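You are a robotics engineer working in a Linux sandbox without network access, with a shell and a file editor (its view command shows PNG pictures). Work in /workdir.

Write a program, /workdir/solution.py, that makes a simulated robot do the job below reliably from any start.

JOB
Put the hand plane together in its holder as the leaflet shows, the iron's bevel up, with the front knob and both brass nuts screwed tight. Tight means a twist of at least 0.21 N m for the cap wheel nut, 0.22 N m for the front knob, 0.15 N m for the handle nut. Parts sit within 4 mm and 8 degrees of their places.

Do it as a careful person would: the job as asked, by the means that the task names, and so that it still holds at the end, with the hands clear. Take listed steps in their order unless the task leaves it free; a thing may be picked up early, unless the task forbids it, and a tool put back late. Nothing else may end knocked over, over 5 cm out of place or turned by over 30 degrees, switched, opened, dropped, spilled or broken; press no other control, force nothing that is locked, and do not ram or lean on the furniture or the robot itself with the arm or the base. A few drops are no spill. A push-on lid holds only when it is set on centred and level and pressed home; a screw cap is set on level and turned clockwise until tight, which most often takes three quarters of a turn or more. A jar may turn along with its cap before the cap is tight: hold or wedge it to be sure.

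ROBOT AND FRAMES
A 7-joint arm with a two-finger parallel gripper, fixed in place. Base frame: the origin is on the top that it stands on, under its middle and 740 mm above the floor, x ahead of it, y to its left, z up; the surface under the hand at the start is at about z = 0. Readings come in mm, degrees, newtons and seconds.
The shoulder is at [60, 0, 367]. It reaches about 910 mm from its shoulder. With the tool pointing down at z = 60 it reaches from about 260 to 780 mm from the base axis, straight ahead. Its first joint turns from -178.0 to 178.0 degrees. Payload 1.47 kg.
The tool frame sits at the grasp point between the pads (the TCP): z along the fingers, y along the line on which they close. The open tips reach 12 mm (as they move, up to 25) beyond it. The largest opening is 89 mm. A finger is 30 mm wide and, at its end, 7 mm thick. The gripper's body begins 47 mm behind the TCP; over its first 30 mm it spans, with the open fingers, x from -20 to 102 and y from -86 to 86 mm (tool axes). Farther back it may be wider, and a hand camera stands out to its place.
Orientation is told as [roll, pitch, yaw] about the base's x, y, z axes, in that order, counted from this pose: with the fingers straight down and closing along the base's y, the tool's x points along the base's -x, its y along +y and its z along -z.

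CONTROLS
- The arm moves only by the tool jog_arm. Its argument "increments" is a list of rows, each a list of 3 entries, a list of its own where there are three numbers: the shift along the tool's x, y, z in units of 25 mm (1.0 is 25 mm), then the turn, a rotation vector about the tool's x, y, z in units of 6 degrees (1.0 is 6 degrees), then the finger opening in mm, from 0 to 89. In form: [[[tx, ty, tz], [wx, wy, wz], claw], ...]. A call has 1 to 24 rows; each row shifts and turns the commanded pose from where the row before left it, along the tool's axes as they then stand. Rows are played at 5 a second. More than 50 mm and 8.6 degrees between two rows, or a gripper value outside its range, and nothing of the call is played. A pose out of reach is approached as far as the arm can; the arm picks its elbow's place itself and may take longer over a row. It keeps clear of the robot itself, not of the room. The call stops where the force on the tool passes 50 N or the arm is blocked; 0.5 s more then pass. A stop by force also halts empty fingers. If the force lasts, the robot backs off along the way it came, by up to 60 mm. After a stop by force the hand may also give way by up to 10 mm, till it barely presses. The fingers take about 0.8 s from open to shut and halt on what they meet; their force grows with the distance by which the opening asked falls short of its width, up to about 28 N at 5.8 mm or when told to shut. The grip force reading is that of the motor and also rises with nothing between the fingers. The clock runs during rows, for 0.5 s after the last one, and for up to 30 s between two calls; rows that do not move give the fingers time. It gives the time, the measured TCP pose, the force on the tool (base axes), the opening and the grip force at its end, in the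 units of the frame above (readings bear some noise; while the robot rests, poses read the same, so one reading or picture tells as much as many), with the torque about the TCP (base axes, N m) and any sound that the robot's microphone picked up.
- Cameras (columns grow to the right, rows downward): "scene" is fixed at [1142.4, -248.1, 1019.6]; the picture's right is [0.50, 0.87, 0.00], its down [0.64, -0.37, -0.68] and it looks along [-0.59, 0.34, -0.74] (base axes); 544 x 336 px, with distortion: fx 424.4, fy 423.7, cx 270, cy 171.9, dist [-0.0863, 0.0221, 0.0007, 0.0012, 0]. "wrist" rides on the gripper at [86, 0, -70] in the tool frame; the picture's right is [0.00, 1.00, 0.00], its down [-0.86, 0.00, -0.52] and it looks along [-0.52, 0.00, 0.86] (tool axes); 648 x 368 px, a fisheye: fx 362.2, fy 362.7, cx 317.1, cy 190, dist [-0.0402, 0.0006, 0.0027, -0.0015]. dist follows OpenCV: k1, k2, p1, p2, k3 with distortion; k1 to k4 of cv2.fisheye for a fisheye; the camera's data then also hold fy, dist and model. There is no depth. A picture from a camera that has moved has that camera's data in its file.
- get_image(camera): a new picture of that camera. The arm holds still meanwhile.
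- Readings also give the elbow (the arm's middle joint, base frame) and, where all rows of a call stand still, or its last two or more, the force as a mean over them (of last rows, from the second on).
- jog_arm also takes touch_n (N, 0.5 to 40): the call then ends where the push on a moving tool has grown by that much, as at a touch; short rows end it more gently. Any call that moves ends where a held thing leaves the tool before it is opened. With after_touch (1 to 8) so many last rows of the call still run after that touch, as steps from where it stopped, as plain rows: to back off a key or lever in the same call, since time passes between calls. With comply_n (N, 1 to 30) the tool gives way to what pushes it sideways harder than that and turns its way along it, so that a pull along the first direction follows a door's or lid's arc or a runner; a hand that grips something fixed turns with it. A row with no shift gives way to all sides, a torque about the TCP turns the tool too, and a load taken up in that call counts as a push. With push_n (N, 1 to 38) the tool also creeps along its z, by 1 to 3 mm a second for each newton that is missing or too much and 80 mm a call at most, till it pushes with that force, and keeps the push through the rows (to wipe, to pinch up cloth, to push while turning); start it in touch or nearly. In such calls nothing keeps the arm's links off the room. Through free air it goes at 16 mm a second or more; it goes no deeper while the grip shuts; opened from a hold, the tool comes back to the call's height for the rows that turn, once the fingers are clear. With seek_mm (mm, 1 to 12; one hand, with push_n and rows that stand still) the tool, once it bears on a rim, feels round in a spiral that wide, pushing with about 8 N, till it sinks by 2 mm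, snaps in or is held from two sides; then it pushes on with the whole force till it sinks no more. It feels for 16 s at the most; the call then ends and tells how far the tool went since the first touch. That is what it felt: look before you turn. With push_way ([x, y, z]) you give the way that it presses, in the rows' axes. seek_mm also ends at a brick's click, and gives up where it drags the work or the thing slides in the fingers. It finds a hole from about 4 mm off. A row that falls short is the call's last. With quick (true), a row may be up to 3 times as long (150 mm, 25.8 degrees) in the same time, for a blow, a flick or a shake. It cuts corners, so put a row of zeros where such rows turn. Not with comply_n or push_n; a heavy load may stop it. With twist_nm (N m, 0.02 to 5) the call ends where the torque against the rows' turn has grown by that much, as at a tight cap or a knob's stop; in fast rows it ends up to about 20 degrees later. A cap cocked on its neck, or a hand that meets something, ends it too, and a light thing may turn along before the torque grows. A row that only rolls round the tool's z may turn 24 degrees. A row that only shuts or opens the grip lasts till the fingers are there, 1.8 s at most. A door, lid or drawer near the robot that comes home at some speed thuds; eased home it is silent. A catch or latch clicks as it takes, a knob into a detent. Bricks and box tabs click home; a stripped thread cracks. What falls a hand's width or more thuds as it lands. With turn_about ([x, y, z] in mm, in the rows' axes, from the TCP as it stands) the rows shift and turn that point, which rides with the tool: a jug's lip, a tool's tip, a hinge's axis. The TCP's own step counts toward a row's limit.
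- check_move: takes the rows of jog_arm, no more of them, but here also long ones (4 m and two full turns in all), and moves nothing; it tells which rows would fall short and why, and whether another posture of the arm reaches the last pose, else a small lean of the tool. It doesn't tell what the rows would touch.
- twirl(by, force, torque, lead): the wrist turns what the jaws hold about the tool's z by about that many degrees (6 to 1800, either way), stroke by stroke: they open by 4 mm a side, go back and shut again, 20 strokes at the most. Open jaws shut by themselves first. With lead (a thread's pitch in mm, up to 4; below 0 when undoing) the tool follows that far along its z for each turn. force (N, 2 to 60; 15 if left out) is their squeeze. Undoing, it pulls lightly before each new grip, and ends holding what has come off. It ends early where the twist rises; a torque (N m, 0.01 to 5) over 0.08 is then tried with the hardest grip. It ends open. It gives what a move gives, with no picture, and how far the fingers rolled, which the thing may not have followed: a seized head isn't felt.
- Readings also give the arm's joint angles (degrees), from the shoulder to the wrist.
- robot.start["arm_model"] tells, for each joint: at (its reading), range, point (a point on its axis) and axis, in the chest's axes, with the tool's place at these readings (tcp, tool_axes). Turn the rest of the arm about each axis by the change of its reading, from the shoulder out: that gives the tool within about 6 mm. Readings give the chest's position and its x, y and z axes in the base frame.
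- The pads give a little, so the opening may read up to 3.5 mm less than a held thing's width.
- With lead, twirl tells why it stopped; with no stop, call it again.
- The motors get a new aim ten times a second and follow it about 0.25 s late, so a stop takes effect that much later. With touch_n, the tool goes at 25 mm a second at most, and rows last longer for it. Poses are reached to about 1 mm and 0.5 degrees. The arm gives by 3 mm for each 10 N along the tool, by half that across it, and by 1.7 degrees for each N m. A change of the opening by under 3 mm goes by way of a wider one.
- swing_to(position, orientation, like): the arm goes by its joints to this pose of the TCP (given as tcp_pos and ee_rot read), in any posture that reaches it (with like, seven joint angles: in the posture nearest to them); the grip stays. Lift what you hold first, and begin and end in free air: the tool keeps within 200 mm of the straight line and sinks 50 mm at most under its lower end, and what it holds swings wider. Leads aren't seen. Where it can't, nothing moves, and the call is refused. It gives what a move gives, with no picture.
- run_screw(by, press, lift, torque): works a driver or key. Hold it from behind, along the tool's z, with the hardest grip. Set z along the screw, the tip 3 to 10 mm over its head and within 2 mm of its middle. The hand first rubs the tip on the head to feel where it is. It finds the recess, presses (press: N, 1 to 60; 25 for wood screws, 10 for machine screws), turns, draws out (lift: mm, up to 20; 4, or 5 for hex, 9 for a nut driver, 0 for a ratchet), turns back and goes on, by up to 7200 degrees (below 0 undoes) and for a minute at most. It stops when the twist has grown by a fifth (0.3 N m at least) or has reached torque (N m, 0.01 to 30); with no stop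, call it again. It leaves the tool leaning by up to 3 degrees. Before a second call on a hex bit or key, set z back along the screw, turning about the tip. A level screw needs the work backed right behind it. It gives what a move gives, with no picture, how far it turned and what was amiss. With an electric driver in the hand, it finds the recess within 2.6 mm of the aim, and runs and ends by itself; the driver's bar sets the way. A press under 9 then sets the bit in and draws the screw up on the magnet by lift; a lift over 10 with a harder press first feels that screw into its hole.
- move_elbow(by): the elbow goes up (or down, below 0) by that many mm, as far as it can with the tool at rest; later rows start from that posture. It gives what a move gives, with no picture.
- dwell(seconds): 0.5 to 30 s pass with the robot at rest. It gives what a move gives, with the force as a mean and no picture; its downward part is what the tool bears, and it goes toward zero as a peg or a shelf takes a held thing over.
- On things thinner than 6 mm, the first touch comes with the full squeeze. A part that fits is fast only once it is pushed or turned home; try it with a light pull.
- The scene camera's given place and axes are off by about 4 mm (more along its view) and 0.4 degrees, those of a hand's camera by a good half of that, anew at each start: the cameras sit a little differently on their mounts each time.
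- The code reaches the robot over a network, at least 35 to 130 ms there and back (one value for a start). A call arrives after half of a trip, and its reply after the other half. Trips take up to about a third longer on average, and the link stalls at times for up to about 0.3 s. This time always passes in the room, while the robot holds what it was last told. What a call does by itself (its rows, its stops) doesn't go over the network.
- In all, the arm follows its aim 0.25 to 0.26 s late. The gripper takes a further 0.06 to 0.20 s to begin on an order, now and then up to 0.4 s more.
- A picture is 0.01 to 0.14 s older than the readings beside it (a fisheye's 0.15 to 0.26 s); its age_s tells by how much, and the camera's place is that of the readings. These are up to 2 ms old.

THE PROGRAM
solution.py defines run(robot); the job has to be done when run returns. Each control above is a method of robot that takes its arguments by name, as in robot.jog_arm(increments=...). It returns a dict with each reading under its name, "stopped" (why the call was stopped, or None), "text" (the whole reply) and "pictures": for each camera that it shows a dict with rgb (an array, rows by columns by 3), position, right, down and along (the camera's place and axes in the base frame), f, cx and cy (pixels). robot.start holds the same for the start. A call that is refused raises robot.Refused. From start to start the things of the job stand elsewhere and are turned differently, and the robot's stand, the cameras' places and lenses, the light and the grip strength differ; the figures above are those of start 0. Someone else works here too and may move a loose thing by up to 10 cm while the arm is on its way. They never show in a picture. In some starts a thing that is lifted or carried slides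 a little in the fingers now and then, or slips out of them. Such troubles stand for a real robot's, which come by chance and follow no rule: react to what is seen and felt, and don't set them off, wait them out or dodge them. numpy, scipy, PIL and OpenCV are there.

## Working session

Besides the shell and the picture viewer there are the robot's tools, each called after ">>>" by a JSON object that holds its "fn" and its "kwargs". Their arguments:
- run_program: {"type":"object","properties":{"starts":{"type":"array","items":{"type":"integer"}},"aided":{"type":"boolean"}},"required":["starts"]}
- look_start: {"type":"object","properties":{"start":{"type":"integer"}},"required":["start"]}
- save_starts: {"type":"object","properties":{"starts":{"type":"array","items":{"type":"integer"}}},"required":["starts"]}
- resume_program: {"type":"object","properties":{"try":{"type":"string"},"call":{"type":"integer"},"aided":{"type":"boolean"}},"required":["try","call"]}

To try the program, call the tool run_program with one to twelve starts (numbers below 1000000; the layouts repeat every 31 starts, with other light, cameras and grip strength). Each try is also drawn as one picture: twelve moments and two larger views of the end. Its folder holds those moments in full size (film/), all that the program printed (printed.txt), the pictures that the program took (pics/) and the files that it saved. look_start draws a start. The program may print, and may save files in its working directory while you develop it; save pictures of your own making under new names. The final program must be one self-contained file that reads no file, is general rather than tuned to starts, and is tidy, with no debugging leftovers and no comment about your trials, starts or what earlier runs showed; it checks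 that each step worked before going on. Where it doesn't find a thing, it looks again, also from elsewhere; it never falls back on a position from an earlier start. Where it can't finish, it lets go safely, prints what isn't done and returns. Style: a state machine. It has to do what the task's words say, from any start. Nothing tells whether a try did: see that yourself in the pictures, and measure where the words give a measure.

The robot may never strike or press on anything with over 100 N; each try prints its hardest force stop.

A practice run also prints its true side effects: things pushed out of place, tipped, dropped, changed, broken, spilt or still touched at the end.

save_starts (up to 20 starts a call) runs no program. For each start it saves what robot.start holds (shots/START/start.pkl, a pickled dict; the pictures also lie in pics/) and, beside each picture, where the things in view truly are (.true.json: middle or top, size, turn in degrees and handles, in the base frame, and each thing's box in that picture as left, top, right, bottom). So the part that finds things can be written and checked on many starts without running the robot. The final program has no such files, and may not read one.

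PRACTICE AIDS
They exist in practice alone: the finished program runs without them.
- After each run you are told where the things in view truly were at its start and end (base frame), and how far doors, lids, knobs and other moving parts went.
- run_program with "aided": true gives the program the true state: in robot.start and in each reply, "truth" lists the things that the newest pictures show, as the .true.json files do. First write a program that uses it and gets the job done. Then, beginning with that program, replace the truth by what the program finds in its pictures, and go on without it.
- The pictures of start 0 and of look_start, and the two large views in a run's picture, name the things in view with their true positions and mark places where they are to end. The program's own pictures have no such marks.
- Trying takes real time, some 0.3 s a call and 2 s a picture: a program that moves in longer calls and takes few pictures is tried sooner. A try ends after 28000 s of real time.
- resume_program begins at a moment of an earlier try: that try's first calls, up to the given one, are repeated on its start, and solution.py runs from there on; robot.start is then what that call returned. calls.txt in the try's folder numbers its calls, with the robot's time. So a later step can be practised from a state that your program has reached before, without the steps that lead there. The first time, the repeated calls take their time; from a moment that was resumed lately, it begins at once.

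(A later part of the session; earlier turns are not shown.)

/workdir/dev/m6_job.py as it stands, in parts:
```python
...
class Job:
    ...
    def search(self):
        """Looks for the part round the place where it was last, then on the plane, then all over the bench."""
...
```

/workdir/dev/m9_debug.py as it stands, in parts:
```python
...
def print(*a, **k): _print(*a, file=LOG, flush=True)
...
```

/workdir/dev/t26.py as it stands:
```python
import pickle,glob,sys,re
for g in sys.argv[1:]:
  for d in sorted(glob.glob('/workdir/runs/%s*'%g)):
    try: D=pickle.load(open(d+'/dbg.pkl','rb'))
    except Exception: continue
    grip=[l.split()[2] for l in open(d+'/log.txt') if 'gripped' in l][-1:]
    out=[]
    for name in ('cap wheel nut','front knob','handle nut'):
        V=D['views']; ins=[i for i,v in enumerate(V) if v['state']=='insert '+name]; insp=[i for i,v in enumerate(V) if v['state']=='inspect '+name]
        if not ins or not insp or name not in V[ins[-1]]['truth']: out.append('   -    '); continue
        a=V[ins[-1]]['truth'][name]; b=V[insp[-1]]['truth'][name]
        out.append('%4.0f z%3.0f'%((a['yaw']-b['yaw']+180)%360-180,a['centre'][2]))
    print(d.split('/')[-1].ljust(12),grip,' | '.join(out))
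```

>>> {"fn": "run_program", "kwargs": {"starts": [15,30,74,75,76,77,78,79,80,81,82,83], "aided": true}}

```text
start 15: the program ran to its end; ended at 1381 s after 566 calls; force stops 0; side effects: none; picture: runs/036_start15/film.png
truly, at the start (base frame, mm): depth adjuster middle [565.0, 266.0, 10.0], turned 65.0 degrees; plane iron middle [275.0, 218.0, 16.0], turned 2.0 degrees; lever cap middle [256.0, 519.0, 10.0], turned -4.0 degrees; mouth lever middle [697.0, 194.0, 10.0], turned 161.0 degrees; plane handle middle [751.0, 424.0, 50.0], turned -85.0 degrees; cap wheel nut middle [376.0, 286.0, 14.0], turned -169.0 degrees; front knob middle [706.0, 285.0, 27.0], turned 176.0 degrees; handle nut middle [681.0, 145.0, 8.0], turned 8.0 degrees; plane body middle [500.0, 400.0, 67.0], turned 0.0 degrees; leaflet middle [542.0, 623.0, 133.0], turned 1.0 degrees
truly, at the end (base frame, mm): depth adjuster middle [528.0, 399.0, 22.0], turned 0.0 degrees; plane iron middle [485.0, 399.0, 25.0], turned 0.0 degrees; lever cap middle [479.0, 400.0, 37.0], turned 0.0 degrees; mouth lever middle [383.0, 400.0, 28.0], turned 0.0 degrees; plane handle middle [605.0, 400.0, 68.0], turned 0.0 degrees; cap wheel nut middle [467.0, 399.0, 53.0], turned 133.0 degrees; front knob middle [394.0, 399.0, 47.0], turned 129.0 degrees; handle nut middle [605.0, 400.0, 125.0], turned 32.0 degrees; plane body middle [499.0, 400.0, 67.0], turned 0.0 degrees; leaflet middle [542.0, 623.0, 133.0], turned 1.0 degrees; iron rest middle [276.0, 218.0, 7.0], turned 2.0 degrees
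END calls 566 t 1380.9 pictures 108 cpu 57 ; FITTED 8 troubles 0

start 30: the program ran to its end; ended at 1262 s after 511 calls; force stops 0; side effects: none; picture: runs/036_start30/film.png
truly, at the start (base frame, mm): depth adjuster middle [417.0, 147.0, 10.0], turned 11.0 degrees; plane iron middle [112.0, 274.0, 16.0], turned 11.0 degrees; lever cap middle [231.0, 337.0, 10.0], turned -4.0 degrees; mouth lever middle [512.0, 117.0, 10.0], turned 25.0 degrees; plane handle middle [538.0, 230.0, 50.0], turned -167.0 degrees; cap wheel nut middle [286.0, 212.0, 14.0], turned 34.0 degrees; front knob middle [596.0, 130.0, 27.0], turned -28.0 degrees; handle nut middle [661.0, 314.0, 8.0], turned -115.0 degrees; plane body middle [450.0, 350.0, 67.0], turned 0.0 degrees; leaflet middle [453.0, 531.0, 133.0], turned 3.0 degrees; iron rest middle [113.0, 274.0, 7.0], turned 11.0 degrees
truly, at the end (base frame, mm): depth adjuster middle [478.0, 351.0, 22.0], turned 0.0 degrees; plane iron middle [435.0, 350.0, 25.0], turned 0.0 degrees; lever cap middle [428.0, 350.0, 37.0], turned 0.0 degrees; mouth lever middle [333.0, 351.0, 28.0], turned 0.0 degrees; plane handle middle [556.0, 350.0, 68.0], turned 0.0 degrees; cap wheel nut middle [417.0, 350.0, 53.0], turned -114.0 degrees; front knob middle [344.0, 350.0, 47.0], turned -102.0 degrees; handle nut middle [555.0, 350.0, 125.0], turned -96.0 degrees; plane body middle [449.0, 350.0, 67.0], turned 0.0 degrees; leaflet middle [453.0, 531.0, 133.0], turned 3.0 degrees; iron rest middle [113.0, 274.0, 7.0], turned 11.0 degrees
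END calls 511 t 1261.8 pictures 96 cpu 48 ; FITTED 8 troubles 0

start 74: the program ran to its end; ended at 1369 s after 566 calls; force stops 0; side effects: none; picture: runs/036_start74/film.png
truly, at the start (base frame, mm): depth adjuster middle [356.0, 158.0, 10.0], turned -82.0 degrees; plane iron middle [185.0, 214.0, 16.0], turned -4.0 degrees; lever cap middle [232.0, 303.0, 10.0], turned -18.0 degrees; mouth lever middle [253.0, 134.0, 10.0], turned -101.0 degrees; plane handle middle [798.0, 282.0, 50.0], turned -94.0 degrees; cap wheel nut middle [475.0, 124.0, 14.0], turned -85.0 degrees; front knob middle [603.0, 99.0, 27.0], turned -132.0 degrees; handle nut middle [761.0, 116.0, 8.0], turned -18.0 degrees; leaflet middle [411.0, 493.0, 133.0], turned -3.0 degrees; plane body middle [500.0, 300.0, 67.0], turned 0.0 degrees; iron rest middle [186.0, 214.0, 7.0], turned -4.0 degrees
truly, at the end (base frame, mm): depth adjuster middle [528.0, 300.0, 22.0], turned 0.0 degrees; plane iron middle [485.0, 300.0, 25.0], turned 0.0 degrees; lever cap middle [479.0, 300.0, 37.0], turned 0.0 degrees; mouth lever middle [383.0, 301.0, 28.0], turned 0.0 degrees; plane handle middle [606.0, 300.0, 68.0], turned 0.0 degrees; cap wheel nut middle [468.0, 300.0, 53.0], turned -139.0 degrees; front knob middle [395.0, 300.0, 47.0], turned 154.0 degrees; handle nut middle [606.0, 300.0, 125.0], turned 3.0 degrees; plane body middle [500.0, 300.0, 67.0], turned 0.0 degrees; leaflet middle [411.0, 493.0, 133.0], turned -3.0 degrees; iron rest middle [186.0, 214.0, 7.0], turned -4.0 degrees
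END calls 566 t 1369.1 pictures 114 cpu 53 ; FITTED 8 troubles 0

start 75: the program ran to its end; ended at 1464 s after 619 calls; force stops 0; side effects: none; picture: runs/036_start75/film.png
truly, at the start (base frame, mm): depth adjuster middle [242.0, 89.0, 10.0], turned 17.0 degrees; plane iron middle [180.0, -12.0, 16.0], turned -48.0 degrees; lever cap middle [342.0, 251.0, 10.0], turned -47.0 degrees; mouth lever middle [362.0, -147.0, 10.0], turned -164.0 degrees; plane handle middle [743.0, -187.0, 50.0], turned 135.0 degrees; cap wheel nut middle [343.0, 11.0, 14.0], turned -92.0 degrees; front knob middle [517.0, -227.0, 27.0], turned -121.0 degrees; handle nut middle [619.0, -249.0, 8.0], turned -85.0 degrees; plane body middle [495.0, 0.0, 67.0], turned -45.0 degrees; leaflet middle [629.0, 139.0, 133.0], turned -40.0 degrees; iron rest middle [181.0, -12.0, 7.0], turned -48.0 degrees
truly, at the end (base frame, mm): depth adjuster middle [514.0, -21.0, 22.0], turned -45.0 degrees; plane iron middle [483.0, 10.0, 25.0], turned -45.0 degrees; lever cap middle [480.0, 15.0, 37.0], turned -45.0 degrees; mouth lever middle [413.0, 83.0, 28.0], turned -45.0 degrees; plane handle middle [570.0, -75.0, 68.0], turned -45.0 degrees; cap wheel nut middle [472.0, 22.0, 53.0], turned -152.0 degrees; front knob middle [420.0, 74.0, 47.0], turned -180.0 degrees; handle nut middle [569.0, -75.0, 125.0], turned -79.0 degrees; plane body middle [494.0, 0.0, 67.0], turned -45.0 degrees; leaflet middle [629.0, 139.0, 133.0], turned -40.0 degrees; iron rest middle [181.0, -12.0, 7.0], turned -48.0 degrees
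TROUBLE pick mouth lever it does not lie where it was seen ; TROUBLE insert mouth lever it has slipped out of the fingers ; END calls 619 t 1463.7 pictures 127 cpu 74 ; FITTED 8 troubles 2

start 76: the program ran to its end; ended at 1712 s after 734 calls; force stops 0; side effects: none; picture: runs/036_start76/film.png
truly, at the start (base frame, mm): depth adjuster middle [307.0, 243.0, 10.0], turned 65.0 degrees; plane iron middle [125.0, 329.0, 16.0], turned 3.0 degrees; lever cap middle [247.0, 458.0, 10.0], turned -1.0 degrees; mouth lever middle [466.0, 147.0, 10.0], turned -143.0 degrees; plane handle middle [644.0, 289.0, 50.0], turned 83.0 degrees; cap wheel nut middle [414.0, 293.0, 14.0], turned -8.0 degrees; front knob middle [550.0, 212.0, 27.0], turned 0.0 degrees; handle nut middle [704.0, 330.0, 8.0], turned -13.0 degrees
truly, at the end (base frame, mm): depth adjuster middle [479.0, 400.0, 22.0], turned 0.0 degrees; plane iron middle [435.0, 400.0, 25.0], turned 0.0 degrees; lever cap middle [429.0, 400.0, 37.0], turned 0.0 degrees; mouth lever middle [333.0, 401.0, 28.0], turned -1.0 degrees; plane handle middle [556.0, 400.0, 68.0], turned 0.0 degrees; cap wheel nut middle [418.0, 400.0, 53.0], turned -60.0 degrees; front knob middle [345.0, 400.0, 47.0], turned -78.0 degrees; handle nut middle [556.0, 399.0, 125.0], turned 67.0 degrees; plane body middle [450.0, 400.0, 67.0], turned 0.0 degrees; leaflet middle [370.0, 622.0, 133.0], turned -1.0 degrees; iron rest middle [126.0, 329.0, 7.0], turned 3.0 degrees
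TROUBLE carry depth adjuster it found no way there; nothing moved ; TROUBLE carry plane handle the arm was stopped on its way (stopped in  ; END calls 734 t 1712.3 pictures 141 cpu 95 ; FITTED 8 troubles 2

start 77: the program ran to its end; ended at 1409 s after 600 calls; force stops 0; side effects: none; picture: runs/036_start77/film.png
truly, at the start (base frame, mm): depth adjuster middle [565.0, 266.0, 10.0], turned 65.0 degrees; plane iron middle [275.0, 218.0, 16.0], turned 2.0 degrees; lever cap middle [256.0, 519.0, 10.0], turned -4.0 degrees; mouth lever middle [697.0, 194.0, 10.0], turned 161.0 degrees; plane handle middle [751.0, 424.0, 50.0], turned -85.0 degrees; cap wheel nut middle [376.0, 286.0, 14.0], turned -169.0 degrees; front knob middle [706.0, 285.0, 27.0], turned 176.0 degrees; handle nut middle [681.0, 145.0, 8.0], turned 8.0 degrees
truly, at the end (base frame, mm): depth adjuster middle [528.0, 400.0, 22.0], turned 1.0 degrees; plane iron middle [485.0, 400.0, 25.0], turned 0.0 degrees; lever cap middle [479.0, 400.0, 37.0], turned 0.0 degrees; mouth lever middle [384.0, 400.0, 28.0], turned 0.0 degrees; plane handle middle [606.0, 399.0, 68.0], turned 0.0 degrees; cap wheel nut middle [468.0, 400.0, 53.0], turned 128.0 degrees; front knob middle [395.0, 400.0, 47.0], turned 104.0 degrees; handle nut middle [606.0, 400.0, 125.0], turned 30.0 degrees; plane body middle [500.0, 400.0, 67.0], turned 0.0 degrees; leaflet middle [542.0, 623.0, 133.0], turned 1.0 degrees; iron rest middle [276.0, 218.0, 7.0], turned 2.0 degrees
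END calls 600 t 1409.2 pictures 112 cpu 58 ; FITTED 8 troubles 0

start 78: the program ran to its end; ended at 1643 s after 683 calls; force stops 0; side effects: none; picture: runs/036_start78/film.png
truly, at the start (base frame, mm): depth adjuster middle [228.0, 349.0, 10.0], turned -44.0 degrees; plane iron middle [214.0, 155.0, 16.0], turned -6.0 degrees; lever cap middle [199.0, 432.0, 10.0], turned -1.0 degrees; mouth lever middle [523.0, 272.0, 10.0], turned 125.0 degrees; plane handle middle [756.0, 355.0, 50.0], turned -26.0 degrees; cap wheel nut middle [374.0, 233.0, 14.0], turned 51.0 degrees; front knob middle [530.0, 187.0, 27.0], turned 117.0 degrees; handle nut middle [614.0, 170.0, 8.0], turned 87.0 degrees; plane body middle [450.0, 400.0, 67.0], turned 0.0 degrees; leaflet middle [340.0, 606.0, 133.0], turned 1.0 degrees; iron rest middle [215.0, 155.0, 7.0], turned -6.0 degrees
truly, at the end (base frame, mm): depth adjuster middle [478.0, 400.0, 22.0], turned 0.0 degrees; plane iron middle [435.0, 400.0, 25.0], turned 0.0 degrees; lever cap middle [429.0, 400.0, 37.0], turned 0.0 degrees; mouth lever middle [333.0, 399.0, 28.0], turned 0.0 degrees; plane handle middle [556.0, 399.0, 68.0], turned 0.0 degrees; cap wheel nut middle [418.0, 399.0, 53.0], turned -99.0 degrees; front knob middle [345.0, 399.0, 47.0], turned 122.0 degrees; handle nut middle [556.0, 399.0, 125.0], turned 18.0 degrees; plane body middle [450.0, 399.0, 67.0], turned 0.0 degrees; leaflet middle [340.0, 606.0, 133.0], turned 1.0 degrees; iron rest middle [215.0, 155.0, 7.0], turned -6.0 degrees
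TROUBLE carry cap wheel nut the arm was stopped on its way (stopped in ; TROUBLE carry front knob the arm was stopped on its way (stopped in ro ; TROUBLE carry handle nut the arm was stopped on its way (stopped in ro ; END calls 683 t 1643.0 pictures 145 cpu 82 ; FITTED 8 troubles 3

start 79: the program ran to its end; ended at 1428 s after 610 calls; force stops 0; side effects: none; picture: runs/036_start79/film.png
truly, at the start (base frame, mm): depth adjuster middle [286.0, 190.0, 10.0], turned -83.0 degrees; plane iron middle [271.0, 297.0, 16.0], turned -8.0 degrees; lever cap middle [187.0, 435.0, 10.0], turned -13.0 degrees; mouth lever middle [746.0, 356.0, 10.0], turned -157.0 degrees; plane handle middle [577.0, 102.0, 50.0], turned -29.0 degrees; cap wheel nut middle [393.0, 235.0, 14.0], turned 105.0 degrees; front knob middle [532.0, 206.0, 27.0], turned 163.0 degrees; handle nut middle [747.0, 264.0, 8.0], turned 12.0 degrees; plane body middle [500.0, 400.0, 67.0], turned 0.0 degrees; iron rest middle [272.0, 297.0, 7.0], turned -8.0 degrees; leaflet middle [520.0, 601.0, 133.0], turned -6.0 degrees
truly, at the end (base frame, mm): depth adjuster middle [529.0, 400.0, 22.0], turned 0.0 degrees; plane iron middle [485.0, 401.0, 26.0], turned 0.0 degrees; lever cap middle [479.0, 400.0, 37.0], turned 0.0 degrees; mouth lever middle [383.0, 400.0, 28.0], turned 0.0 degrees; plane handle middle [607.0, 399.0, 68.0], turned 0.0 degrees; cap wheel nut middle [468.0, 400.0, 53.0], turned 48.0 degrees; front knob middle [395.0, 400.0, 47.0], turned 87.0 degrees; handle nut middle [606.0, 399.0, 125.0], turned 93.0 degrees; plane body middle [500.0, 400.0, 67.0], turned 0.0 degrees; leaflet middle [520.0, 601.0, 133.0], turned -6.0 degrees; iron rest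 middle [272.0, 297.0, 7.0], turned -8.0 degrees
END calls 610 t 1427.7 pictures 113 cpu 56 ; FITTED 8 troubles 0

start 80: the program ran to its end; ended at 1362 s after 570 calls; force stops 0; side effects: none; picture: runs/036_start80/film.png
truly, at the start (base frame, mm): depth adjuster middle [467.0, 88.0, 10.0], turned -106.0 degrees; plane iron middle [263.0, 162.0, 16.0], turned -1.0 degrees; lever cap middle [183.0, 390.0, 10.0], turned -28.0 degrees; mouth lever middle [333.0, 232.0, 10.0], turned -115.0 degrees; plane handle middle [448.0, 235.0, 50.0], turned -156.0 degrees; cap wheel nut middle [525.0, 256.0, 14.0], turned -3.0 degrees; front knob middle [611.0, 237.0, 27.0], turned 21.0 degrees; handle nut middle [667.0, 263.0, 8.0], turned 43.0 degrees; iron rest middle [264.0, 162.0, 7.0], turned -1.0 degrees; plane body middle [500.0, 350.0, 67.0], turned 0.0 degrees
truly, at the end (base frame, mm): depth adjuster middle [529.0, 349.0, 22.0], turned 0.0 degrees; plane iron middle [485.0, 350.0, 25.0], turned 0.0 degrees; lever cap middle [479.0, 350.0, 37.0], turned 0.0 degrees; mouth lever middle [383.0, 350.0, 28.0], turned 0.0 degrees; plane handle middle [605.0, 350.0, 68.0], turned 0.0 degrees; cap wheel nut middle [468.0, 349.0, 53.0], turned -57.0 degrees; front knob middle [395.0, 349.0, 47.0], turned -22.0 degrees; handle nut middle [606.0, 350.0, 125.0], turned 59.0 degrees; plane body middle [500.0, 349.0, 67.0], turned 0.0 degrees; leaflet middle [571.0, 536.0, 133.0], turned -9.0 degrees; iron rest middle [264.0, 162.0, 7.0], turned -1.0 degrees
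END calls 570 t 1362.0 pictures 108 cpu 55 ; FITTED 8 troubles 0

start 81: the program ran to its end; ended at 1384 s after 585 calls; force stops 0; side effects: none; picture: runs/036_start81/film.png
truly, at the start (base frame, mm): depth adjuster middle [389.0, 154.0, 10.0], turned 151.0 degrees; plane iron middle [237.0, 297.0, 16.0], turned 39.0 degrees; lever cap middle [130.0, 443.0, 10.0], turned -6.0 degrees; mouth lever middle [761.0, 308.0, 10.0], turned 112.0 degrees; plane handle middle [561.0, 270.0, 50.0], turned 12.0 degrees; cap wheel nut middle [483.0, 250.0, 14.0], turned 1.0 degrees; front knob middle [525.0, 165.0, 27.0], turned 28.0 degrees; handle nut middle [623.0, 149.0, 8.0], turned 29.0 degrees; leaflet middle [406.0, 588.0, 133.0], turned 6.0 degrees; plane body middle [450.0, 400.0, 67.0], turned 0.0 degrees; iron rest middle [237.0, 298.0, 7.0], turned 39.0 degrees
truly, at the end (base frame, mm): depth adjuster middle [478.0, 400.0, 22.0], turned 1.0 degrees; plane iron middle [435.0, 400.0, 26.0], turned 0.0 degrees; lever cap middle [429.0, 399.0, 37.0], turned 0.0 degrees; mouth lever middle [333.0, 400.0, 28.0], turned 2.0 degrees; plane handle middle [556.0, 400.0, 68.0], turned 0.0 degrees; cap wheel nut middle [417.0, 399.0, 53.0], turned -141.0 degrees; front knob middle [344.0, 399.0, 47.0], turned -44.0 degrees; handle nut middle [555.0, 400.0, 125.0], turned 50.0 degrees; plane body middle [449.0, 399.0, 67.0], turned 0.0 degrees; leaflet middle [406.0, 588.0, 133.0], turned 6.0 degrees; iron rest middle [238.0, 298.0, 7.0], turned 39.0 degrees
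END calls 585 t 1384.4 pictures 106 cpu 49 ; FITTED 8 troubles 0

start 82: the program ran to its end; ended at 1509 s after 618 calls; force stops 0; side effects: none; picture: runs/036_start82/film.png
truly, at the start (base frame, mm): depth adjuster middle [602.0, 249.0, 10.0], turned -161.0 degrees; plane iron middle [613.0, 352.0, 16.0], turned -134.0 degrees; lever cap middle [759.0, 170.0, 10.0], turned -127.0 degrees; mouth lever middle [272.0, -129.0, 10.0], turned 113.0 degrees; plane handle middle [220.0, -200.0, 50.0], turned 23.0 degrees; cap wheel nut middle [509.0, 127.0, 14.0], turned 153.0 degrees; front knob middle [409.0, 62.0, 27.0], turned -128.0 degrees; handle nut middle [406.0, -165.0, 8.0], turned 161.0 degrees; plane body middle [566.0, 0.0, 67.0], turned -135.0 degrees; leaflet middle [798.0, -49.0, 133.0], turned -135.0 degrees
truly, at the end (base frame, mm): depth adjuster middle [545.0, -20.0, 22.0], turned -136.0 degrees; plane iron middle [577.0, 9.0, 25.0], turned -135.0 degrees; lever cap middle [580.0, 15.0, 37.0], turned -135.0 degrees; mouth lever middle [648.0, 82.0, 28.0], turned -135.0 degrees; plane handle middle [491.0, -75.0, 68.0], turned -135.0 degrees; cap wheel nut middle [588.0, 22.0, 53.0], turned -165.0 degrees; front knob middle [640.0, 74.0, 47.0], turned 142.0 degrees; handle nut middle [490.0, -75.0, 125.0], turned -168.0 degrees; plane body middle [566.0, 0.0, 67.0], turned -135.0 degrees; leaflet middle [798.0, -49.0, 133.0], turned -135.0 degrees; iron rest middle [612.0, 352.0, 7.0], turned -134.0 degrees
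TROUBLE pick cap wheel nut it does not lie where it was seen ; END calls 618 t 1508.8 pictures 116 cpu 60 ; FITTED 8 troubles 1

start 83: the program ran to its end; ended at 1541 s after 614 calls; force stops 0; side effects: none; picture: runs/036_start83/film.png
truly, at the start (base frame, mm): depth adjuster middle [506.0, 255.0, 10.0], turned -166.0 degrees; plane iron middle [234.0, 207.0, 16.0], turned -3.0 degrees; lever cap middle [148.0, 501.0, 10.0], turned 30.0 degrees; mouth lever middle [187.0, 375.0, 10.0], turned -52.0 degrees; plane handle middle [630.0, 380.0, 50.0], turned -79.0 degrees; cap wheel nut middle [360.0, 221.0, 14.0], turned 21.0 degrees; front knob middle [613.0, 260.0, 27.0], turned -168.0 degrees; handle nut middle [646.0, 188.0, 8.0], turned -25.0 degrees; iron rest middle [235.0, 207.0, 7.0], turned -3.0 degrees; plane body middle [400.0, 400.0, 67.0], turned 0.0 degrees
truly, at the end (base frame, mm): depth adjuster middle [428.0, 400.0, 22.0], turned 0.0 degrees; plane iron middle [385.0, 400.0, 25.0], turned 0.0 degrees; lever cap middle [379.0, 400.0, 37.0], turned 0.0 degrees; mouth lever middle [282.0, 400.0, 28.0], turned 0.0 degrees; plane handle middle [506.0, 400.0, 68.0], turned 0.0 degrees; cap wheel nut middle [368.0, 400.0, 53.0], turned 29.0 degrees; front knob middle [295.0, 400.0, 47.0], turned 148.0 degrees; handle nut middle [506.0, 400.0, 125.0], turned -93.0 degrees; plane body middle [400.0, 400.0, 67.0], turned 0.0 degrees; leaflet middle [484.0, 595.0, 133.0], turned -5.0 degrees; iron rest middle [235.0, 207.0, 7.0], turned -3.0 degrees
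TROUBLE pick handle nut it does not lie where it was seen ; END calls 614 t 1540.7 pictures 108 cpu 55 ; FITTED 8 troubles 1
```

```bash
cd /workdir; for d in runs/036*; do echo "== $(basename $d) $(grep -h "'by': 40" $d/log.txt | sed -e 's/.*rolled: \([-0-9.]*\).*strokes: [0-9]*/\1/; s/ | stopped.*/S/' | tr '\n' ' ') $(grep -c -i 'crack' $d/log.txt)"; grep -h "^M" $d/log.txt | python3 -c "
import sys,re
o=''
for l in sys.stdin:
    y=re.search(r'\(([-\d.]+),',l); y=float(y[1]) if y else float('nan')
    if 'as left' in l: y0=y; o+='\n   '+l[2:l.index(' as left')].ljust(14)
    elif 'undone' in l: o+='undone %3.0f grip %s:'%((y-y0+180)%360-180,l.split()[-1])
    else: o+=' %s%s%3.0f'%(l.split()[2],'@' if 'True' in l else '?',(y-y0+180)%360-180)
print(o[1:])"; done
```

```text
== 036_start15 40.0 26.0S 40.0  0
   handle nut    undone   1 grip 20.4:
   front knob    undone  19 grip 20.1: 0.6x@ 19 0.8x@ 16 1.0x@ 12 1.0x@ 12 1.0x@ 11 1.2x@  6
   cap wheel nut undone  39 grip 19.6: 0.6x?  7 0.8x?-12 1.0x?-16 1.0x@-16 1.0x@-16 1.2x@-17
== 036_start30 40.0 1.0S 40.0  0
   handle nut    undone   1 grip 20.3:
   front knob    undone  15 grip 19.4: 0.6x@ 15 0.8x@ 15 1.0x@ 14 1.0x@ 14 1.0x@ 12 1.2x@ 12
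   cap wheel nut undone  40 grip 21.1: 0.6x?  7 0.8x@  5 1.0x?-12 1.0x@-13 1.0x@-13 1.2x@-13
== 036_start74 1.0S 1.0S 17.0S  0
   handle nut    undone  40 grip 28.2: 0.6x?  7 0.8x@  7 1.0x@  6 1.0x@  6 1.0x@  5 1.2x@  4
   front knob    undone  30 grip 25.7: 0.6x@ 20 0.8x@ 16 1.0x@ 13 1.0x@ 12 1.0x@ 12 1.2x@ 10
   cap wheel nut undone  40 grip 27.9: 0.6x?  5 0.8x@  4 1.0x@ -1 1.0x@ -2 1.0x@ -2 1.2x@ -5
== 036_start75 40.0 2.0S 40.0  0
   handle nut    undone   1 grip 22.5:
   front knob    undone  14 grip 23.0: 0.6x@ 14 0.8x@ 13 1.0x@ 10 1.0x@  9 1.0x@  6 1.2x@  6
   cap wheel nut undone  38 grip 23.4: 0.6x?  2 0.8x@-15 1.0x@-21 1.0x@-21 1.0x@-21 1.2x@-22
== 036_start76 17.0S 7.0S 40.0  0
   handle nut    undone  20 grip 27.9: 0.6x@ 13 0.8x@ 10 1.0x@  7 1.0x@  6 1.0x@  6 1.2x@  4
   front knob    undone  39 grip 27.6: 0.6x?  8 0.8x@  8 1.0x@  8 1.0x@  8 1.0x@  7 1.2x@  7
   cap wheel nut undone  40 grip 27.6: 0.6x?  4 0.8x@-19 1.0x@-19 1.0x@-26 1.0x@-26 1.2x@-26
== 036_start77 20.0S 1.0S 40.0  0
   handle nut    undone  11 grip 28.0: 0.6x@ 11 0.8x@  9 1.0x@  7 1.0x@  6 1.0x@  6 1.2x@  4
   front knob    undone  24 grip 27.9: 0.6x@ 24 0.8x@ 21 1.0x@ 19 1.0x@ 18 1.0x@ 17 1.2x@ 17
   cap wheel nut undone  40 grip 28.0: 0.6x?  5 0.8x@  4 1.0x@  0 1.0x?-14 1.0x@-15 1.2x@-16
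== 036_start78 10.0S 1.0S 2.0S  0
   handle nut    undone  25 grip 27.6: 0.6x@ 16 0.8x@ 10 1.0x@ 10 1.0x@ 10 1.0x@  9 1.2x@  7
   front knob    undone  32 grip 27.4: 0.6x@ 12 0.8x@ 12 1.0x@ 11 1.0x@ 10 1.0x@ 10 1.2x@  9
   cap wheel nut undone  39 grip 28.0: 0.6x?  5 0.8x@  4 1.0x@  2 1.0x@  1 1.0x@ -4 1.2x@ -8
== 036_start79 1.0S 1.0S 40.0  0
   handle nut    undone  39 grip 27.8: 0.6x@ 11 0.8x@ 10 1.0x@  8 1.0x@  7 1.0x@  7 1.2x@  5
   front knob    undone  33 grip 28.6: 0.6x@ 11 0.8x@ 11 1.0x@  9 1.0x@  9 1.0x@  7 1.2x@  6
   cap wheel nut undone  40 grip 28.0: 0.6x?  9 0.8x@  8 1.0x@  6 1.0x@  5 1.0x@  5 1.2x@  5
== 036_start80 40.0 1.0S 17.0S  0
   handle nut    undone   1 grip 27.7:
   front knob    undone  27 grip 27.4: 0.6x@ 20 0.8x@ 16 1.0x@ 13 1.0x@ 13 1.0x@ 12 1.2x@ 12
   cap wheel nut undone  40 grip 27.9: 0.6x?  7 0.8x@  5 1.0x@  3 1.0x@  2 1.0x@  0 1.2x@ -3
== 036_start81 1.0S 0.0S 17.0S  0
   handle nut    undone  38 grip 27.6: 0.6x@  9 0.8x@  9 1.0x@  8 1.0x@  8 1.0x@  7 1.2x@  5
   front knob    undone  24 grip 25.9: 0.6x@ 23 0.8x@ 22 1.0x@ 21 1.0x@ 21 1.0x@ 20 1.2x@ 20
   cap wheel nut undone  39 grip 28.4: 0.6x@  9 0.8x@  8 1.0x@  8 1.0x@  7 1.0x@  7 1.2x@  6
== 036_start82 40.0 1.0S 40.0  0
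   handle nut    undone   1 grip 27.9:
   front knob    undone  39 grip 28.1: 0.6x@  9 0.8x@  6 1.0x@  6 1.0x@  6 1.0x@  5 1.2x@  5
   cap wheel nut undone  40 grip 27.3: 0.6x?  5 0.8x@  5 1.0x?-13 1.0x@-13 1.0x@-13 1.2x?-18
== 036_start83 2.0S 1.0S 40.0  0
   handle nut    undone  40 grip 25.8: 0.6x?  9 0.8x@  8 1.0x@  5 1.0x@  4 1.0x@  4 1.2x?  0
   front knob    undone  34 grip 25.4: 0.6x@ 15 0.8x@ 14 1.0x@ 12 1.0x@ 10 1.0x@ 10 1.2x@ 10
   cap wheel nut undone  40 grip 25.5: 0.6x? 13 0.8x@ -5 1.0x@ -6 1.0x@ -6 1.0x@ -7 1.2x@ -8
```

```bash
cd /workdir; for s in 76 15 75; do grep -n "twirl\|release cap" runs/036_start$s/log.txt | head -5 | sed -e 's/tcp_pos[^|]*|//; s/ee_rot[^|]*|//' | cut -c1-300; done; cat > dev/z2.py <<'E'
import numpy as np
NAME='cap wheel nut'
def run(robot):
    def yaw():
        r=robot.get_image(camera='wrist'); a=[t['yaw'] for t in r.get('truth',[]) if t['name']==NAME]
        if not a:
            r=robot.get_image(camera='scene'); a=[t['yaw'] for t in r.get('truth',[]) if t['name']==NAME]
        return a[0]
    def rows(n,step=0,claw=0.0): return robot.jog_arm(increments=[[[0,0,0],[0,0,step/6],claw]]*n)
    y0=yaw(); out=open('curve.txt','w')
    def curve(n):
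        rows(3,0,40.0); r=rows(4)
        print('grip',r['grip_force'],'moment',r['moment'],file=out)
        for i in range(n):
            m=[rows(1,1.0)['moment'][2] for _ in range(3)]
            print('  rolled',3*i+3,'nut',(y0-yaw()+180)%360-180,'moment',m,'%.2f'%np.mean(m),file=out,flush=True)
    curve(12)
    rows(3,0,40.0); rows(4); rows(24,-3.0)
    print('undone',(y0-yaw()+180)%360-180,file=out)
    curve(26)
    rows(3,0,45.0)
E
cp dev/z2.py solution.py
```

```text
157:    #273 twirl {'by': 200, 'force': 15, 'torque': 0.252, 'lead': 1.0} t: 490.4 |   mean force: [-0.07, -0.02, -0.02] | moment: [-0.02, 0.02, -0.03] | gripper_width: 45.0 | fingers rolled: 200.0 | strokes: 2
158:    #277 twirl {'by': 1800, 'force': 15, 'torque': 0.252, 'lead': 1.0} t: 552.3 |   mean force: [-0.17, -0.03, 0.03] | moment: [0.0, -0.01, 0.02] | gripper_width: 45.0 | fingers rolled: 930.0 | strokes: 6
159:    #282 twirl {'by': 1800, 'force': 15, 'torque': 0.252, 'lead': 1.0} t: 615.4 |   mean force: [-0.01, 0.09, -0.02] | moment: [0.0, 0.0, -0.02] | gripper_width: 45.0 | fingers rolled: 900.0 | strokes: 6
160:    #284 twirl {'by': 1800, 'force': 15, 'torque': 0.252, 'lead': 1.0} t: 640.3 |   mean force: [-0.05, 0.18, 0.16] | moment: [0.03, 0.02, -0.01] | gripper_width: 45.0 | fingers rolled: 135.0 | strokes: 3 | stopped: the twist at the wrist rose to the torque asked for
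161:    #286 twirl {'by': 40, 'force': 60, 'torque': 0.315, 'lead': 1.0} t: 655.3 |   mean force: [-0.1, 0.11, 0.16] | moment: [0.01, 0.0, -0.02] | gripper_width: 45.0 | fingers rolled: 17.0 | strokes: 2 | stopped: the twist at the wrist rose to the torque asked for
111:    #203 twirl {'by': 200, 'force': 15, 'torque': 0.252, 'lead': 1.0} t: 347.4 |   mean force: [-0.22, 0.08, 0.01] | moment: [-0.01, -0.02, 0.0] | gripper_width: 44.9 | fingers rolled: 200.0 | strokes: 2
112:    #206 twirl {'by': 1800, 'force': 15, 'torque': 0.252, 'lead': 1.0} t: 410.1 |   mean force: [-0.01, -0.07, 0.12] | moment: [0.03, -0.01, -0.01] | gripper_width: 44.9 | fingers rolled: 930.0 | strokes: 6
113:    #211 twirl {'by': 1800, 'force': 15, 'torque': 0.252, 'lead': 1.0} t: 475.3 |   mean force: [0.14, -0.05, 0.19] | moment: [0.02, -0.01, 0.0] | gripper_width: 44.9 | fingers rolled: 900.0 | strokes: 6
114:    #218 twirl {'by': 1800, 'force': 15, 'torque': 0.252, 'lead': 1.0} t: 516.6 |   mean force: [-0.16, -0.07, 0.02] | moment: [-0.01, 0.0, 0.01] | gripper_width: 44.9 | fingers rolled: 222.0 | strokes: 4 | stopped: the twist at the wrist rose to the torque asked for
115:    #221 twirl {'by': 40, 'force': 60, 'torque': 0.315, 'lead': 1.0} t: 525.6 |   mean force: [0.19, -0.05, 0.11] | moment: [-0.04, 0.02, -0.03] | gripper_width: 45.0 | fingers rolled: 40.0 | strokes: 1
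176:    #271 twirl {'by': 200, 'force': 15, 'torque': 0.252, 'lead': 1.0} t: 470.1 |   mean force: [0.2, 0.13, 0.14] | moment: [-0.02, -0.04, -0.02] | gripper_width: 44.7 | fingers rolled: 200.0 | strokes: 2
177:    #277 twirl {'by': 1800, 'force': 15, 'torque': 0.252, 'lead': 1.0} t: 535.9 |   mean force: [-0.12, -0.21, -0.18] | moment: [0.03, -0.01, 0.0] | gripper_width: 44.7 | fingers rolled: 940.0 | strokes: 6
178:    #284 twirl {'by': 1800, 'force': 15, 'torque': 0.252, 'lead': 1.0} t: 602.9 |   mean force: [0.11, 0.13, 0.02] | moment: [0.0, 0.02, -0.02] | gripper_width: 44.7 | fingers rolled: 900.0 | strokes: 6
179:    #286 twirl {'by': 1800, 'force': 15, 'torque': 0.252, 'lead': 1.0} t: 640.6 |   mean force: [0.11, 0.18, 0.09] | moment: [0.04, 0.01, -0.02] | gripper_width: 44.7 | fingers rolled: 202.0 | strokes: 5 | stopped: the twist at the wrist rose to the torque asked for
180:    #287 twirl {'by': 40, 'force': 60, 'torque': 0.315, 'lead': 1.0} t: 646.9 |   mean force: [-0.09, -0.03, 0.31] | moment: [0.05, 0.0, 0.01] | gripper_width: 44.7 | fingers rolled: 40.0 | strokes: 1
```

>>> {"fn": "resume_program", "kwargs": {"try": "036_start76", "call": 286, "aided": true}}

```text
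start 76: the program ran to its end; ended at 771 s after 162 calls; force stops 0; side effects: none; picture: runs/037_start76/film.png
truly, at the start (base frame, mm): depth adjuster middle [307.0, 243.0, 10.0], turned 65.0 degrees; plane iron middle [125.0, 329.0, 16.0], turned 3.0 degrees; lever cap middle [247.0, 458.0, 10.0], turned -1.0 degrees; mouth lever middle [466.0, 147.0, 10.0], turned -143.0 degrees; plane handle middle [644.0, 289.0, 50.0], turned 83.0 degrees; cap wheel nut middle [414.0, 293.0, 14.0], turned -8.0 degrees; front knob middle [550.0, 212.0, 27.0], turned 0.0 degrees; handle nut middle [704.0, 330.0, 8.0], turned -13.0 degrees
truly, at the end (base frame, mm): depth adjuster middle [478.0, 399.0, 22.0], turned 0.0 degrees; plane iron middle [435.0, 400.0, 25.0], turned 0.0 degrees; lever cap middle [429.0, 400.0, 37.0], turned 0.0 degrees; mouth lever middle [466.0, 147.0, 10.0], turned -143.0 degrees; plane handle middle [644.0, 289.0, 50.0], turned 83.0 degrees; cap wheel nut middle [418.0, 399.0, 53.0], turned -64.0 degrees; front knob middle [550.0, 212.0, 27.0], turned 0.0 degrees; handle nut middle [704.0, 330.0, 8.0], turned -13.0 degrees; plane body middle [450.0, 399.0, 67.0], turned 0.0 degrees; leaflet middle [370.0, 622.0, 133.0], turned -1.0 degrees; iron rest middle [126.0, 329.0, 7.0], turned 2.0 degrees
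```

>>> {"fn": "resume_program", "kwargs": {"try": "036_start15", "call": 221, "aided": true}}

```text
start 15: the program ran to its end; ended at 639 s after 162 calls; force stops 0; side effects: none; picture: runs/038_start15/film.png
truly, at the start (base frame, mm): depth adjuster middle [565.0, 266.0, 10.0], turned 65.0 degrees; plane iron middle [275.0, 218.0, 16.0], turned 2.0 degrees; lever cap middle [256.0, 519.0, 10.0], turned -4.0 degrees; mouth lever middle [697.0, 194.0, 10.0], turned 161.0 degrees; plane handle middle [751.0, 424.0, 50.0], turned -85.0 degrees; cap wheel nut middle [376.0, 286.0, 14.0], turned -169.0 degrees; front knob middle [706.0, 285.0, 27.0], turned 176.0 degrees; handle nut middle [681.0, 145.0, 8.0], turned 8.0 degrees; plane body middle [500.0, 400.0, 67.0], turned 0.0 degrees; leaflet middle [542.0, 623.0, 133.0], turned 1.0 degrees
truly, at the end (base frame, mm): depth adjuster middle [528.0, 399.0, 22.0], turned 0.0 degrees; plane iron middle [485.0, 399.0, 25.0], turned 0.0 degrees; lever cap middle [479.0, 400.0, 37.0], turned 0.0 degrees; mouth lever middle [697.0, 194.0, 10.0], turned 161.0 degrees; plane handle middle [751.0, 424.0, 50.0], turned -85.0 degrees; cap wheel nut middle [468.0, 399.0, 53.0], turned 144.0 degrees; front knob middle [706.0, 285.0, 27.0], turned 176.0 degrees; handle nut middle [681.0, 145.0, 8.0], turned 8.0 degrees; plane body middle [500.0, 399.0, 67.0], turned 0.0 degrees; leaflet middle [542.0, 623.0, 133.0], turned 1.0 degrees; iron rest middle [276.0, 218.0, 7.0], turned 2.0 degrees
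```

```bash
cd /workdir; cat runs/037*/curve.txt runs/038*/curve.txt
```

```text
grip 27.8 moment [-0.03, -0.01, 0.07]
  rolled 3 nut 1.0 moment [0.27, 0.25, 0.21] 0.24
  rolled 6 nut 1.0 moment [0.31, 0.23, 0.26] 0.27
  rolled 9 nut 2.0 moment [0.21, 0.26, 0.19] 0.22
  rolled 12 nut 2.0 moment [0.15, 0.16, 0.2] 0.17
  rolled 15 nut 2.0 moment [0.16, 0.16, 0.12] 0.15
  rolled 18 nut 2.0 moment [0.1, 0.09, 0.12] 0.10
  rolled 21 nut 3.0 moment [0.14, 0.12, 0.2] 0.15
  rolled 24 nut 3.0 moment [0.19, 0.22, 0.23] 0.21
  rolled 27 nut 4.0 moment [0.27, 0.32, 0.34] 0.31
  rolled 30 nut 5.0 moment [0.26, 0.27, 0.18] 0.24
  rolled 33 nut 5.0 moment [0.23, 0.2, 0.2] 0.21
  rolled 36 nut 6.0 moment [0.18, 0.23, 0.17] 0.19
undone -52.0
grip 28.2 moment [0.0, 0.04, -0.05]
  rolled 3 nut -50.0 moment [0.01, 0.02, 0.04] 0.02
  rolled 6 nut -47.0 moment [0.07, 0.01, 0.04] 0.04
  rolled 9 nut -44.0 moment [-0.01, 0.04, 0.01] 0.01
  rolled 12 nut -41.0 moment [0.05, 0.07, 0.03] 0.05
  rolled 15 nut -38.0 moment [0.04, 0.06, 0.06] 0.05
  rolled 18 nut -35.0 moment [0.04, 0.05, 0.07] 0.05
  rolled 21 nut -32.0 moment [0.07, -0.01, 0.0] 0.02
  rolled 24 nut -29.0 moment [0.05, 0.06, 0.01] 0.04
  rolled 27 nut -26.0 moment [-0.02, 0.06, 0.06] 0.03
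  rolled 30 nut -23.0 moment [0.09, 0.01, 0.04] 0.05
  rolled 33 nut -20.0 moment [0.05, 0.07, 0.09] 0.07
  rolled 36 nut -17.0 moment [0.07, 0.12, 0.08] 0.09
  rolled 39 nut -15.0 moment [0.09, 0.1, 0.08] 0.09
  rolled 42 nut -12.0 moment [0.13, 0.12, 0.09] 0.11
  rolled 45 nut -9.0 moment [0.13, 0.17, 0.17] 0.16
  rolled 48 nut -7.0 moment [0.18, 0.17, 0.26] 0.20
  rolled 51 nut -5.0 moment [0.18, 0.22, 0.18] 0.19
  rolled 54 nut -3.0 moment [0.26, 0.21, 0.22] 0.23
  rolled 57 nut 0.0 moment [0.15, 0.25, 0.27] 0.22
  rolled 60 nut 2.0 moment [0.29, 0.28, 0.31] 0.29
  rolled 63 nut 4.0 moment [0.31, 0.27, 0.35] 0.31
  rolled 66 nut 6.0 moment [0.33, 0.28, 0.22] 0.28
  rolled 69 nut 7.0 moment [0.27, 0.25, 0.24] 0.25
  rolled 72 nut 7.0 moment [0.19, 0.21, 0.2] 0.20
  rolled 75 nut 7.0 moment [0.17, 0.2, 0.21] 0.19
  rolled 78 nut 8.0 moment [0.14, 0.19, 0.15] 0.16
grip 20.3 moment [0.01, 0.01, 0.02]
  rolled 3 nut 0.0 moment [0.09, 0.13, 0.12] 0.11
  rolled 6 nut 0.0 moment [0.08, 0.14, 0.13] 0.12
  rolled 9 nut 1.0 moment [0.17, 0.26, 0.17] 0.20
  rolled 12 nut 2.0 moment [0.2, 0.21, 0.12] 0.18
  rolled 15 nut 2.0 moment [0.19, 0.16, 0.18] 0.18
  rolled 18 nut 3.0 moment [0.16, 0.13, 0.13] 0.14
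  rolled 21 nut 3.0 moment [0.13, 0.1, 0.1] 0.11
  rolled 24 nut 3.0 moment [0.09, 0.09, 0.06] 0.08
  rolled 27 nut 3.0 moment [0.12, 0.14, 0.14] 0.13
  rolled 30 nut 4.0 moment [0.2, 0.19, 0.2] 0.20
  rolled 33 nut 5.0 moment [0.2, 0.21, 0.21] 0.21
  rolled 36 nut 5.0 moment [0.25, 0.21, 0.23] 0.23
undone -58.0
grip 19.8 moment [0.0, 0.02, 0.08]
  rolled 3 nut -55.0 moment [0.0, 0.04, 0.04] 0.03
  rolled 6 nut -52.0 moment [0.04, 0.03, 0.05] 0.04
  rolled 9 nut -49.0 moment [0.04, -0.02, 0.01] 0.01
  rolled 12 nut -47.0 moment [0.03, 0.03, 0.01] 0.02
  rolled 15 nut -44.0 moment [0.0, 0.04, 0.0] 0.01
  rolled 18 nut -41.0 moment [0.01, 0.0, 0.07] 0.03
  rolled 21 nut -38.0 moment [0.04, 0.01, 0.0] 0.02
  rolled 24 nut -35.0 moment [0.01, 0.03, 0.04] 0.03
  rolled 27 nut -32.0 moment [0.05, 0.04, 0.05] 0.05
  rolled 30 nut -29.0 moment [0.06, 0.06, 0.06] 0.06
  rolled 33 nut -26.0 moment [0.05, 0.07, 0.07] 0.06
  rolled 36 nut -23.0 moment [0.05, 0.07, 0.09] 0.07
  rolled 39 nut -20.0 moment [0.09, 0.06, 0.09] 0.08
  rolled 42 nut -17.0 moment [0.09, 0.06, 0.06] 0.07
  rolled 45 nut -14.0 moment [0.04, 0.14, 0.11] 0.10
  rolled 48 nut -11.0 moment [0.09, 0.08, 0.12] 0.10
  rolled 51 nut -9.0 moment [0.11, 0.17, 0.12] 0.13
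  rolled 54 nut -6.0 moment [0.13, 0.19, 0.17] 0.16
  rolled 57 nut -4.0 moment [0.19, 0.22, 0.21] 0.21
  rolled 60 nut -2.0 moment [0.19, 0.21, 0.17] 0.19
  rolled 63 nut 1.0 moment [0.22, 0.19, 0.21] 0.21
  rolled 66 nut 2.0 moment [0.22, 0.25, 0.18] 0.22
  rolled 69 nut 4.0 moment [0.25, 0.22, 0.2] 0.22
  rolled 72 nut 4.0 moment [0.23, 0.24, 0.23] 0.23
  rolled 75 nut 5.0 moment [0.19, 0.17, 0.22] 0.19
  rolled 78 nut 5.0 moment [0.16, 0.17, 0.16] 0.16
```

```bash
cd /workdir
cat > dev/t27.py <<'E'
import pickle,glob,sys
for g in sys.argv[1:]:
  for d in sorted(glob.glob('/workdir/runs/%s*'%g)):
    try: D=pickle.load(open(d+'/dbg.pkl','rb'))
    except Exception: continue
    print(d.split('/')[-1],end=' ')
    for name in ('cap wheel nut','front knob','handle nut'):
        V=D['views']; ins=[i for i,v in enumerate(V) if v['state']=='insert '+name]
        if not ins: continue
        seq=[]
        for v in V[ins[-1]:]:
            t=v['truth'].get(name)
            if t and (not seq or seq[-1]!=t['yaw']): seq.append(t['yaw'])
        print(' |',' '.join('%.0f'%y for y in seq),end='')
    print(' || left', [l.split('(')[1].split(',')[0] for l in open(d+'/log.txt') if 'as left' in l][::-1])
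E
python3 dev/t27.py 036; python3 dev/t26.py 036
```

```text
036_start15  | -137 149 | 146 123 | 42 31 || left ['150.0', '123.0', '31.0']
036_start30  | -26 -102 -101 | -89 -113 | -86 -97 || left ['-101.0', '-113.0', '-97.0']
036_start74  | -56 -134 | 167 144 | 12 -1 || left ['-134.0', '144.0', '-1.0']
036_start75  | -76 -130 | -166 174 | -69 -80 || left ['-130.0', '174.0', '-80.0']
036_start76  | 22 -34 | -60 -85 | 76 63 || left ['-34.0', '-85.0', '63.0']
036_start77  | -138 144 | 116 87 | 39 26 || left ['144.0', '87.0', '26.0']
036_start78  | -13 -92 -91 | 134 113 | 27 11 || left ['-91.0', '113.0', '11.0']
036_start79  | 135 43 | 103 81 | 102 88 || left ['43.0', '81.0', '88.0']
036_start80  | 25 -54 | -11 -34 | 73 58 || left ['-54.0', '-34.0', '58.0']
036_start81  | -59 -148 | -32 -63 | 59 45 || left ['-147.0', '-63.0', '45.0']
036_start82  | -70 -147 | 157 137 | -154 -169 || left ['-147.0', '137.0', '-169.0']
036_start83  | 110 37 | 163 138 | -82 -93 || left ['37.0', '138.0', '-93.0']
036_start15  ['20.00']   74 z 59 |   23 z 53 |   11 z131
036_start30  ['20.70']   76 z 59 |   24 z 53 |   11 z131
036_start74  ['28.40']   78 z 59 |   23 z 53 |   13 z131
036_start75  ['23.20']   54 z 59 |   20 z 53 |   11 z131
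036_start76  ['28.30']   56 z 59 |   25 z 54 |   13 z131
036_start77  ['27.90']   78 z 59 |   29 z 53 |   13 z131
036_start78  ['27.80']   79 z 59 |   21 z 53 |   16 z131
036_start79  ['28.30']   92 z 59 |   22 z 53 |   14 z131
036_start80  ['27.90']   79 z 59 |   23 z 53 |   15 z131
036_start81  ['27.80']   89 z 59 |   31 z 53 |   14 z131
036_start82  ['28.00']   77 z 59 |   20 z 53 |   15 z131
036_start83  ['26.20']   73 z 59 |   25 z 53 |   11 z131
```

```bash
cd /workdir; sed -n 272,296p runs/036_start76/calls.txt | tr '\n' ';'; echo; head -5 runs/037_start76/calls.txt; sed -n 283,290p runs/037_start76/calls.txt | tr '\n' ';'; echo; sed -n 150,168p runs/036_start76/log.txt | cut -c1-260; ls runs/037_start76/pics | head -4; ls runs/036_start76/pics | sed -n 60,66p
```

```text
272 490.4 s twirl;273 491.3 s jog_arm;274 492.3 s jog_arm;275 493.2 s jog_arm;276 552.3 s twirl;277 553.2 s jog_arm;278 554.2 s jog_arm;279 555.1 s jog_arm;280 556.1 s jog_arm;281 615.4 s twirl;282 616.3 s jog_arm;283 640.3 s twirl;284 641.2 s jog_arm;285 655.3 s twirl;286 656.2 s jog_arm;287 657.8 s jog_arm;288 659.8 s jog_arm;289 659.8 s get_image;290 661.0 s move_elbow;291 663.4 s jog_arm;292 664.4 s jog_arm;293 664.4 s get_image;294 667.4 s jog_arm;295 668.4 s jog_arm;296 669.3 s jog_arm;
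1 0.8 s jog_arm
2 0.8 s get_image
3 0.9 s get_image
4 3.5 s move_elbow
5 6.9 s jog_arm
283 648.7 s twirl;284 649.7 s jog_arm;285 662.4 s twirl;286 663.4 s jog_arm;287 663.5 s get_image;288 664.8 s jog_arm;289 666.6 s jog_arm;290 667.3 s jog_arm;
[264 t=466 v67] insert cap wheel nut
      truth-held [-0.4 -0.7 -0.1] yaw -8 tilt 0/0
   hold 0.00 0.00 match 0.99 width 29.80 gap 23.50
   rim 10 [-0.36  0.3   6.3 ] [-1.4, 0.9, -0.2]
      truth-held [ 0.4 -1.1  0.1] yaw -8 tilt 0/0
   hold 0.00 0.00 match 0.97 width 29.80 gap 6.30
[272 t=474 v69] tighten cap wheel nut
    #273 twirl {'by': 200, 'force': 15, 'torque': 0.252, 'lead': 1.0} t: 490.4 | tcp_pos: [417.6, 399.0, 87.4] | ee_rot: [0.0, 0.0, 69.8] | mean force: [-0.07, -0.02, -0.02] | moment: [-0.02, 0.02, -0.03] | gripper_width: 45.0 | fingers rolled: 200.0 | strokes
    #277 twirl {'by': 1800, 'force': 15, 'torque': 0.252, 'lead': 1.0} t: 552.3 | tcp_pos: [418.1, 399.3, 84.0] | ee_rot: [0.4, -0.1, 39.8] | mean force: [-0.17, -0.03, 0.03] | moment: [0.0, -0.01, 0.02] | gripper_width: 45.0 | fingers rolled: 930.0 | strokes:
    #282 twirl {'by': 1800, 'force': 15, 'torque': 0.252, 'lead': 1.0} t: 615.4 | tcp_pos: [417.2, 399.7, 83.1] | ee_rot: [-0.8, -0.5, 39.0] | mean force: [-0.01, 0.09, -0.02] | moment: [0.0, 0.0, -0.02] | gripper_width: 45.0 | fingers rolled: 900.0 | strokes:
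    #284 twirl {'by': 1800, 'force': 15, 'torque': 0.252, 'lead': 1.0} t: 640.3 | tcp_pos: [417.7, 399.8, 82.9] | ee_rot: [0.1, -0.1, 97.8] | mean force: [-0.05, 0.18, 0.16] | moment: [0.03, 0.02, -0.01] | gripper_width: 45.0 | fingers rolled: 135.0 | strokes:
    #286 twirl {'by': 40, 'force': 60, 'torque': 0.315, 'lead': 1.0} t: 655.3 | tcp_pos: [417.6, 399.9, 81.7] | ee_rot: [0.1, -0.1, 76.7] | mean force: [-0.1, 0.11, 0.16] | moment: [0.01, 0.0, -0.02] | gripper_width: 45.0 | fingers rolled: 17.0 | strokes: 2 | 
   turned 2165.00
[286 t=655 v69] release cap wheel nut
[288 t=658 v69] inspect cap wheel nut
      truth cap wheel nut [418.0, 400.0, 53.0] -34.0 0 [39.0, 67.0]
   seated [-0.36  0.01  0.12  0.61  0.16  0.  ] 0.83 3
[298 t=669 v72] size_up mouth lever
      truth mouth lever [495.0, 106.0, 10.0] -175.0 0 [0.0, 20.0]
328_wrist.json
328_wrist.png
334_wrist.json
334_wrist.png
129_wrist.png
137_wrist.json
137_wrist.png
139_wrist.json
139_wrist.png
147_wrist.json
147_wrist.png
```

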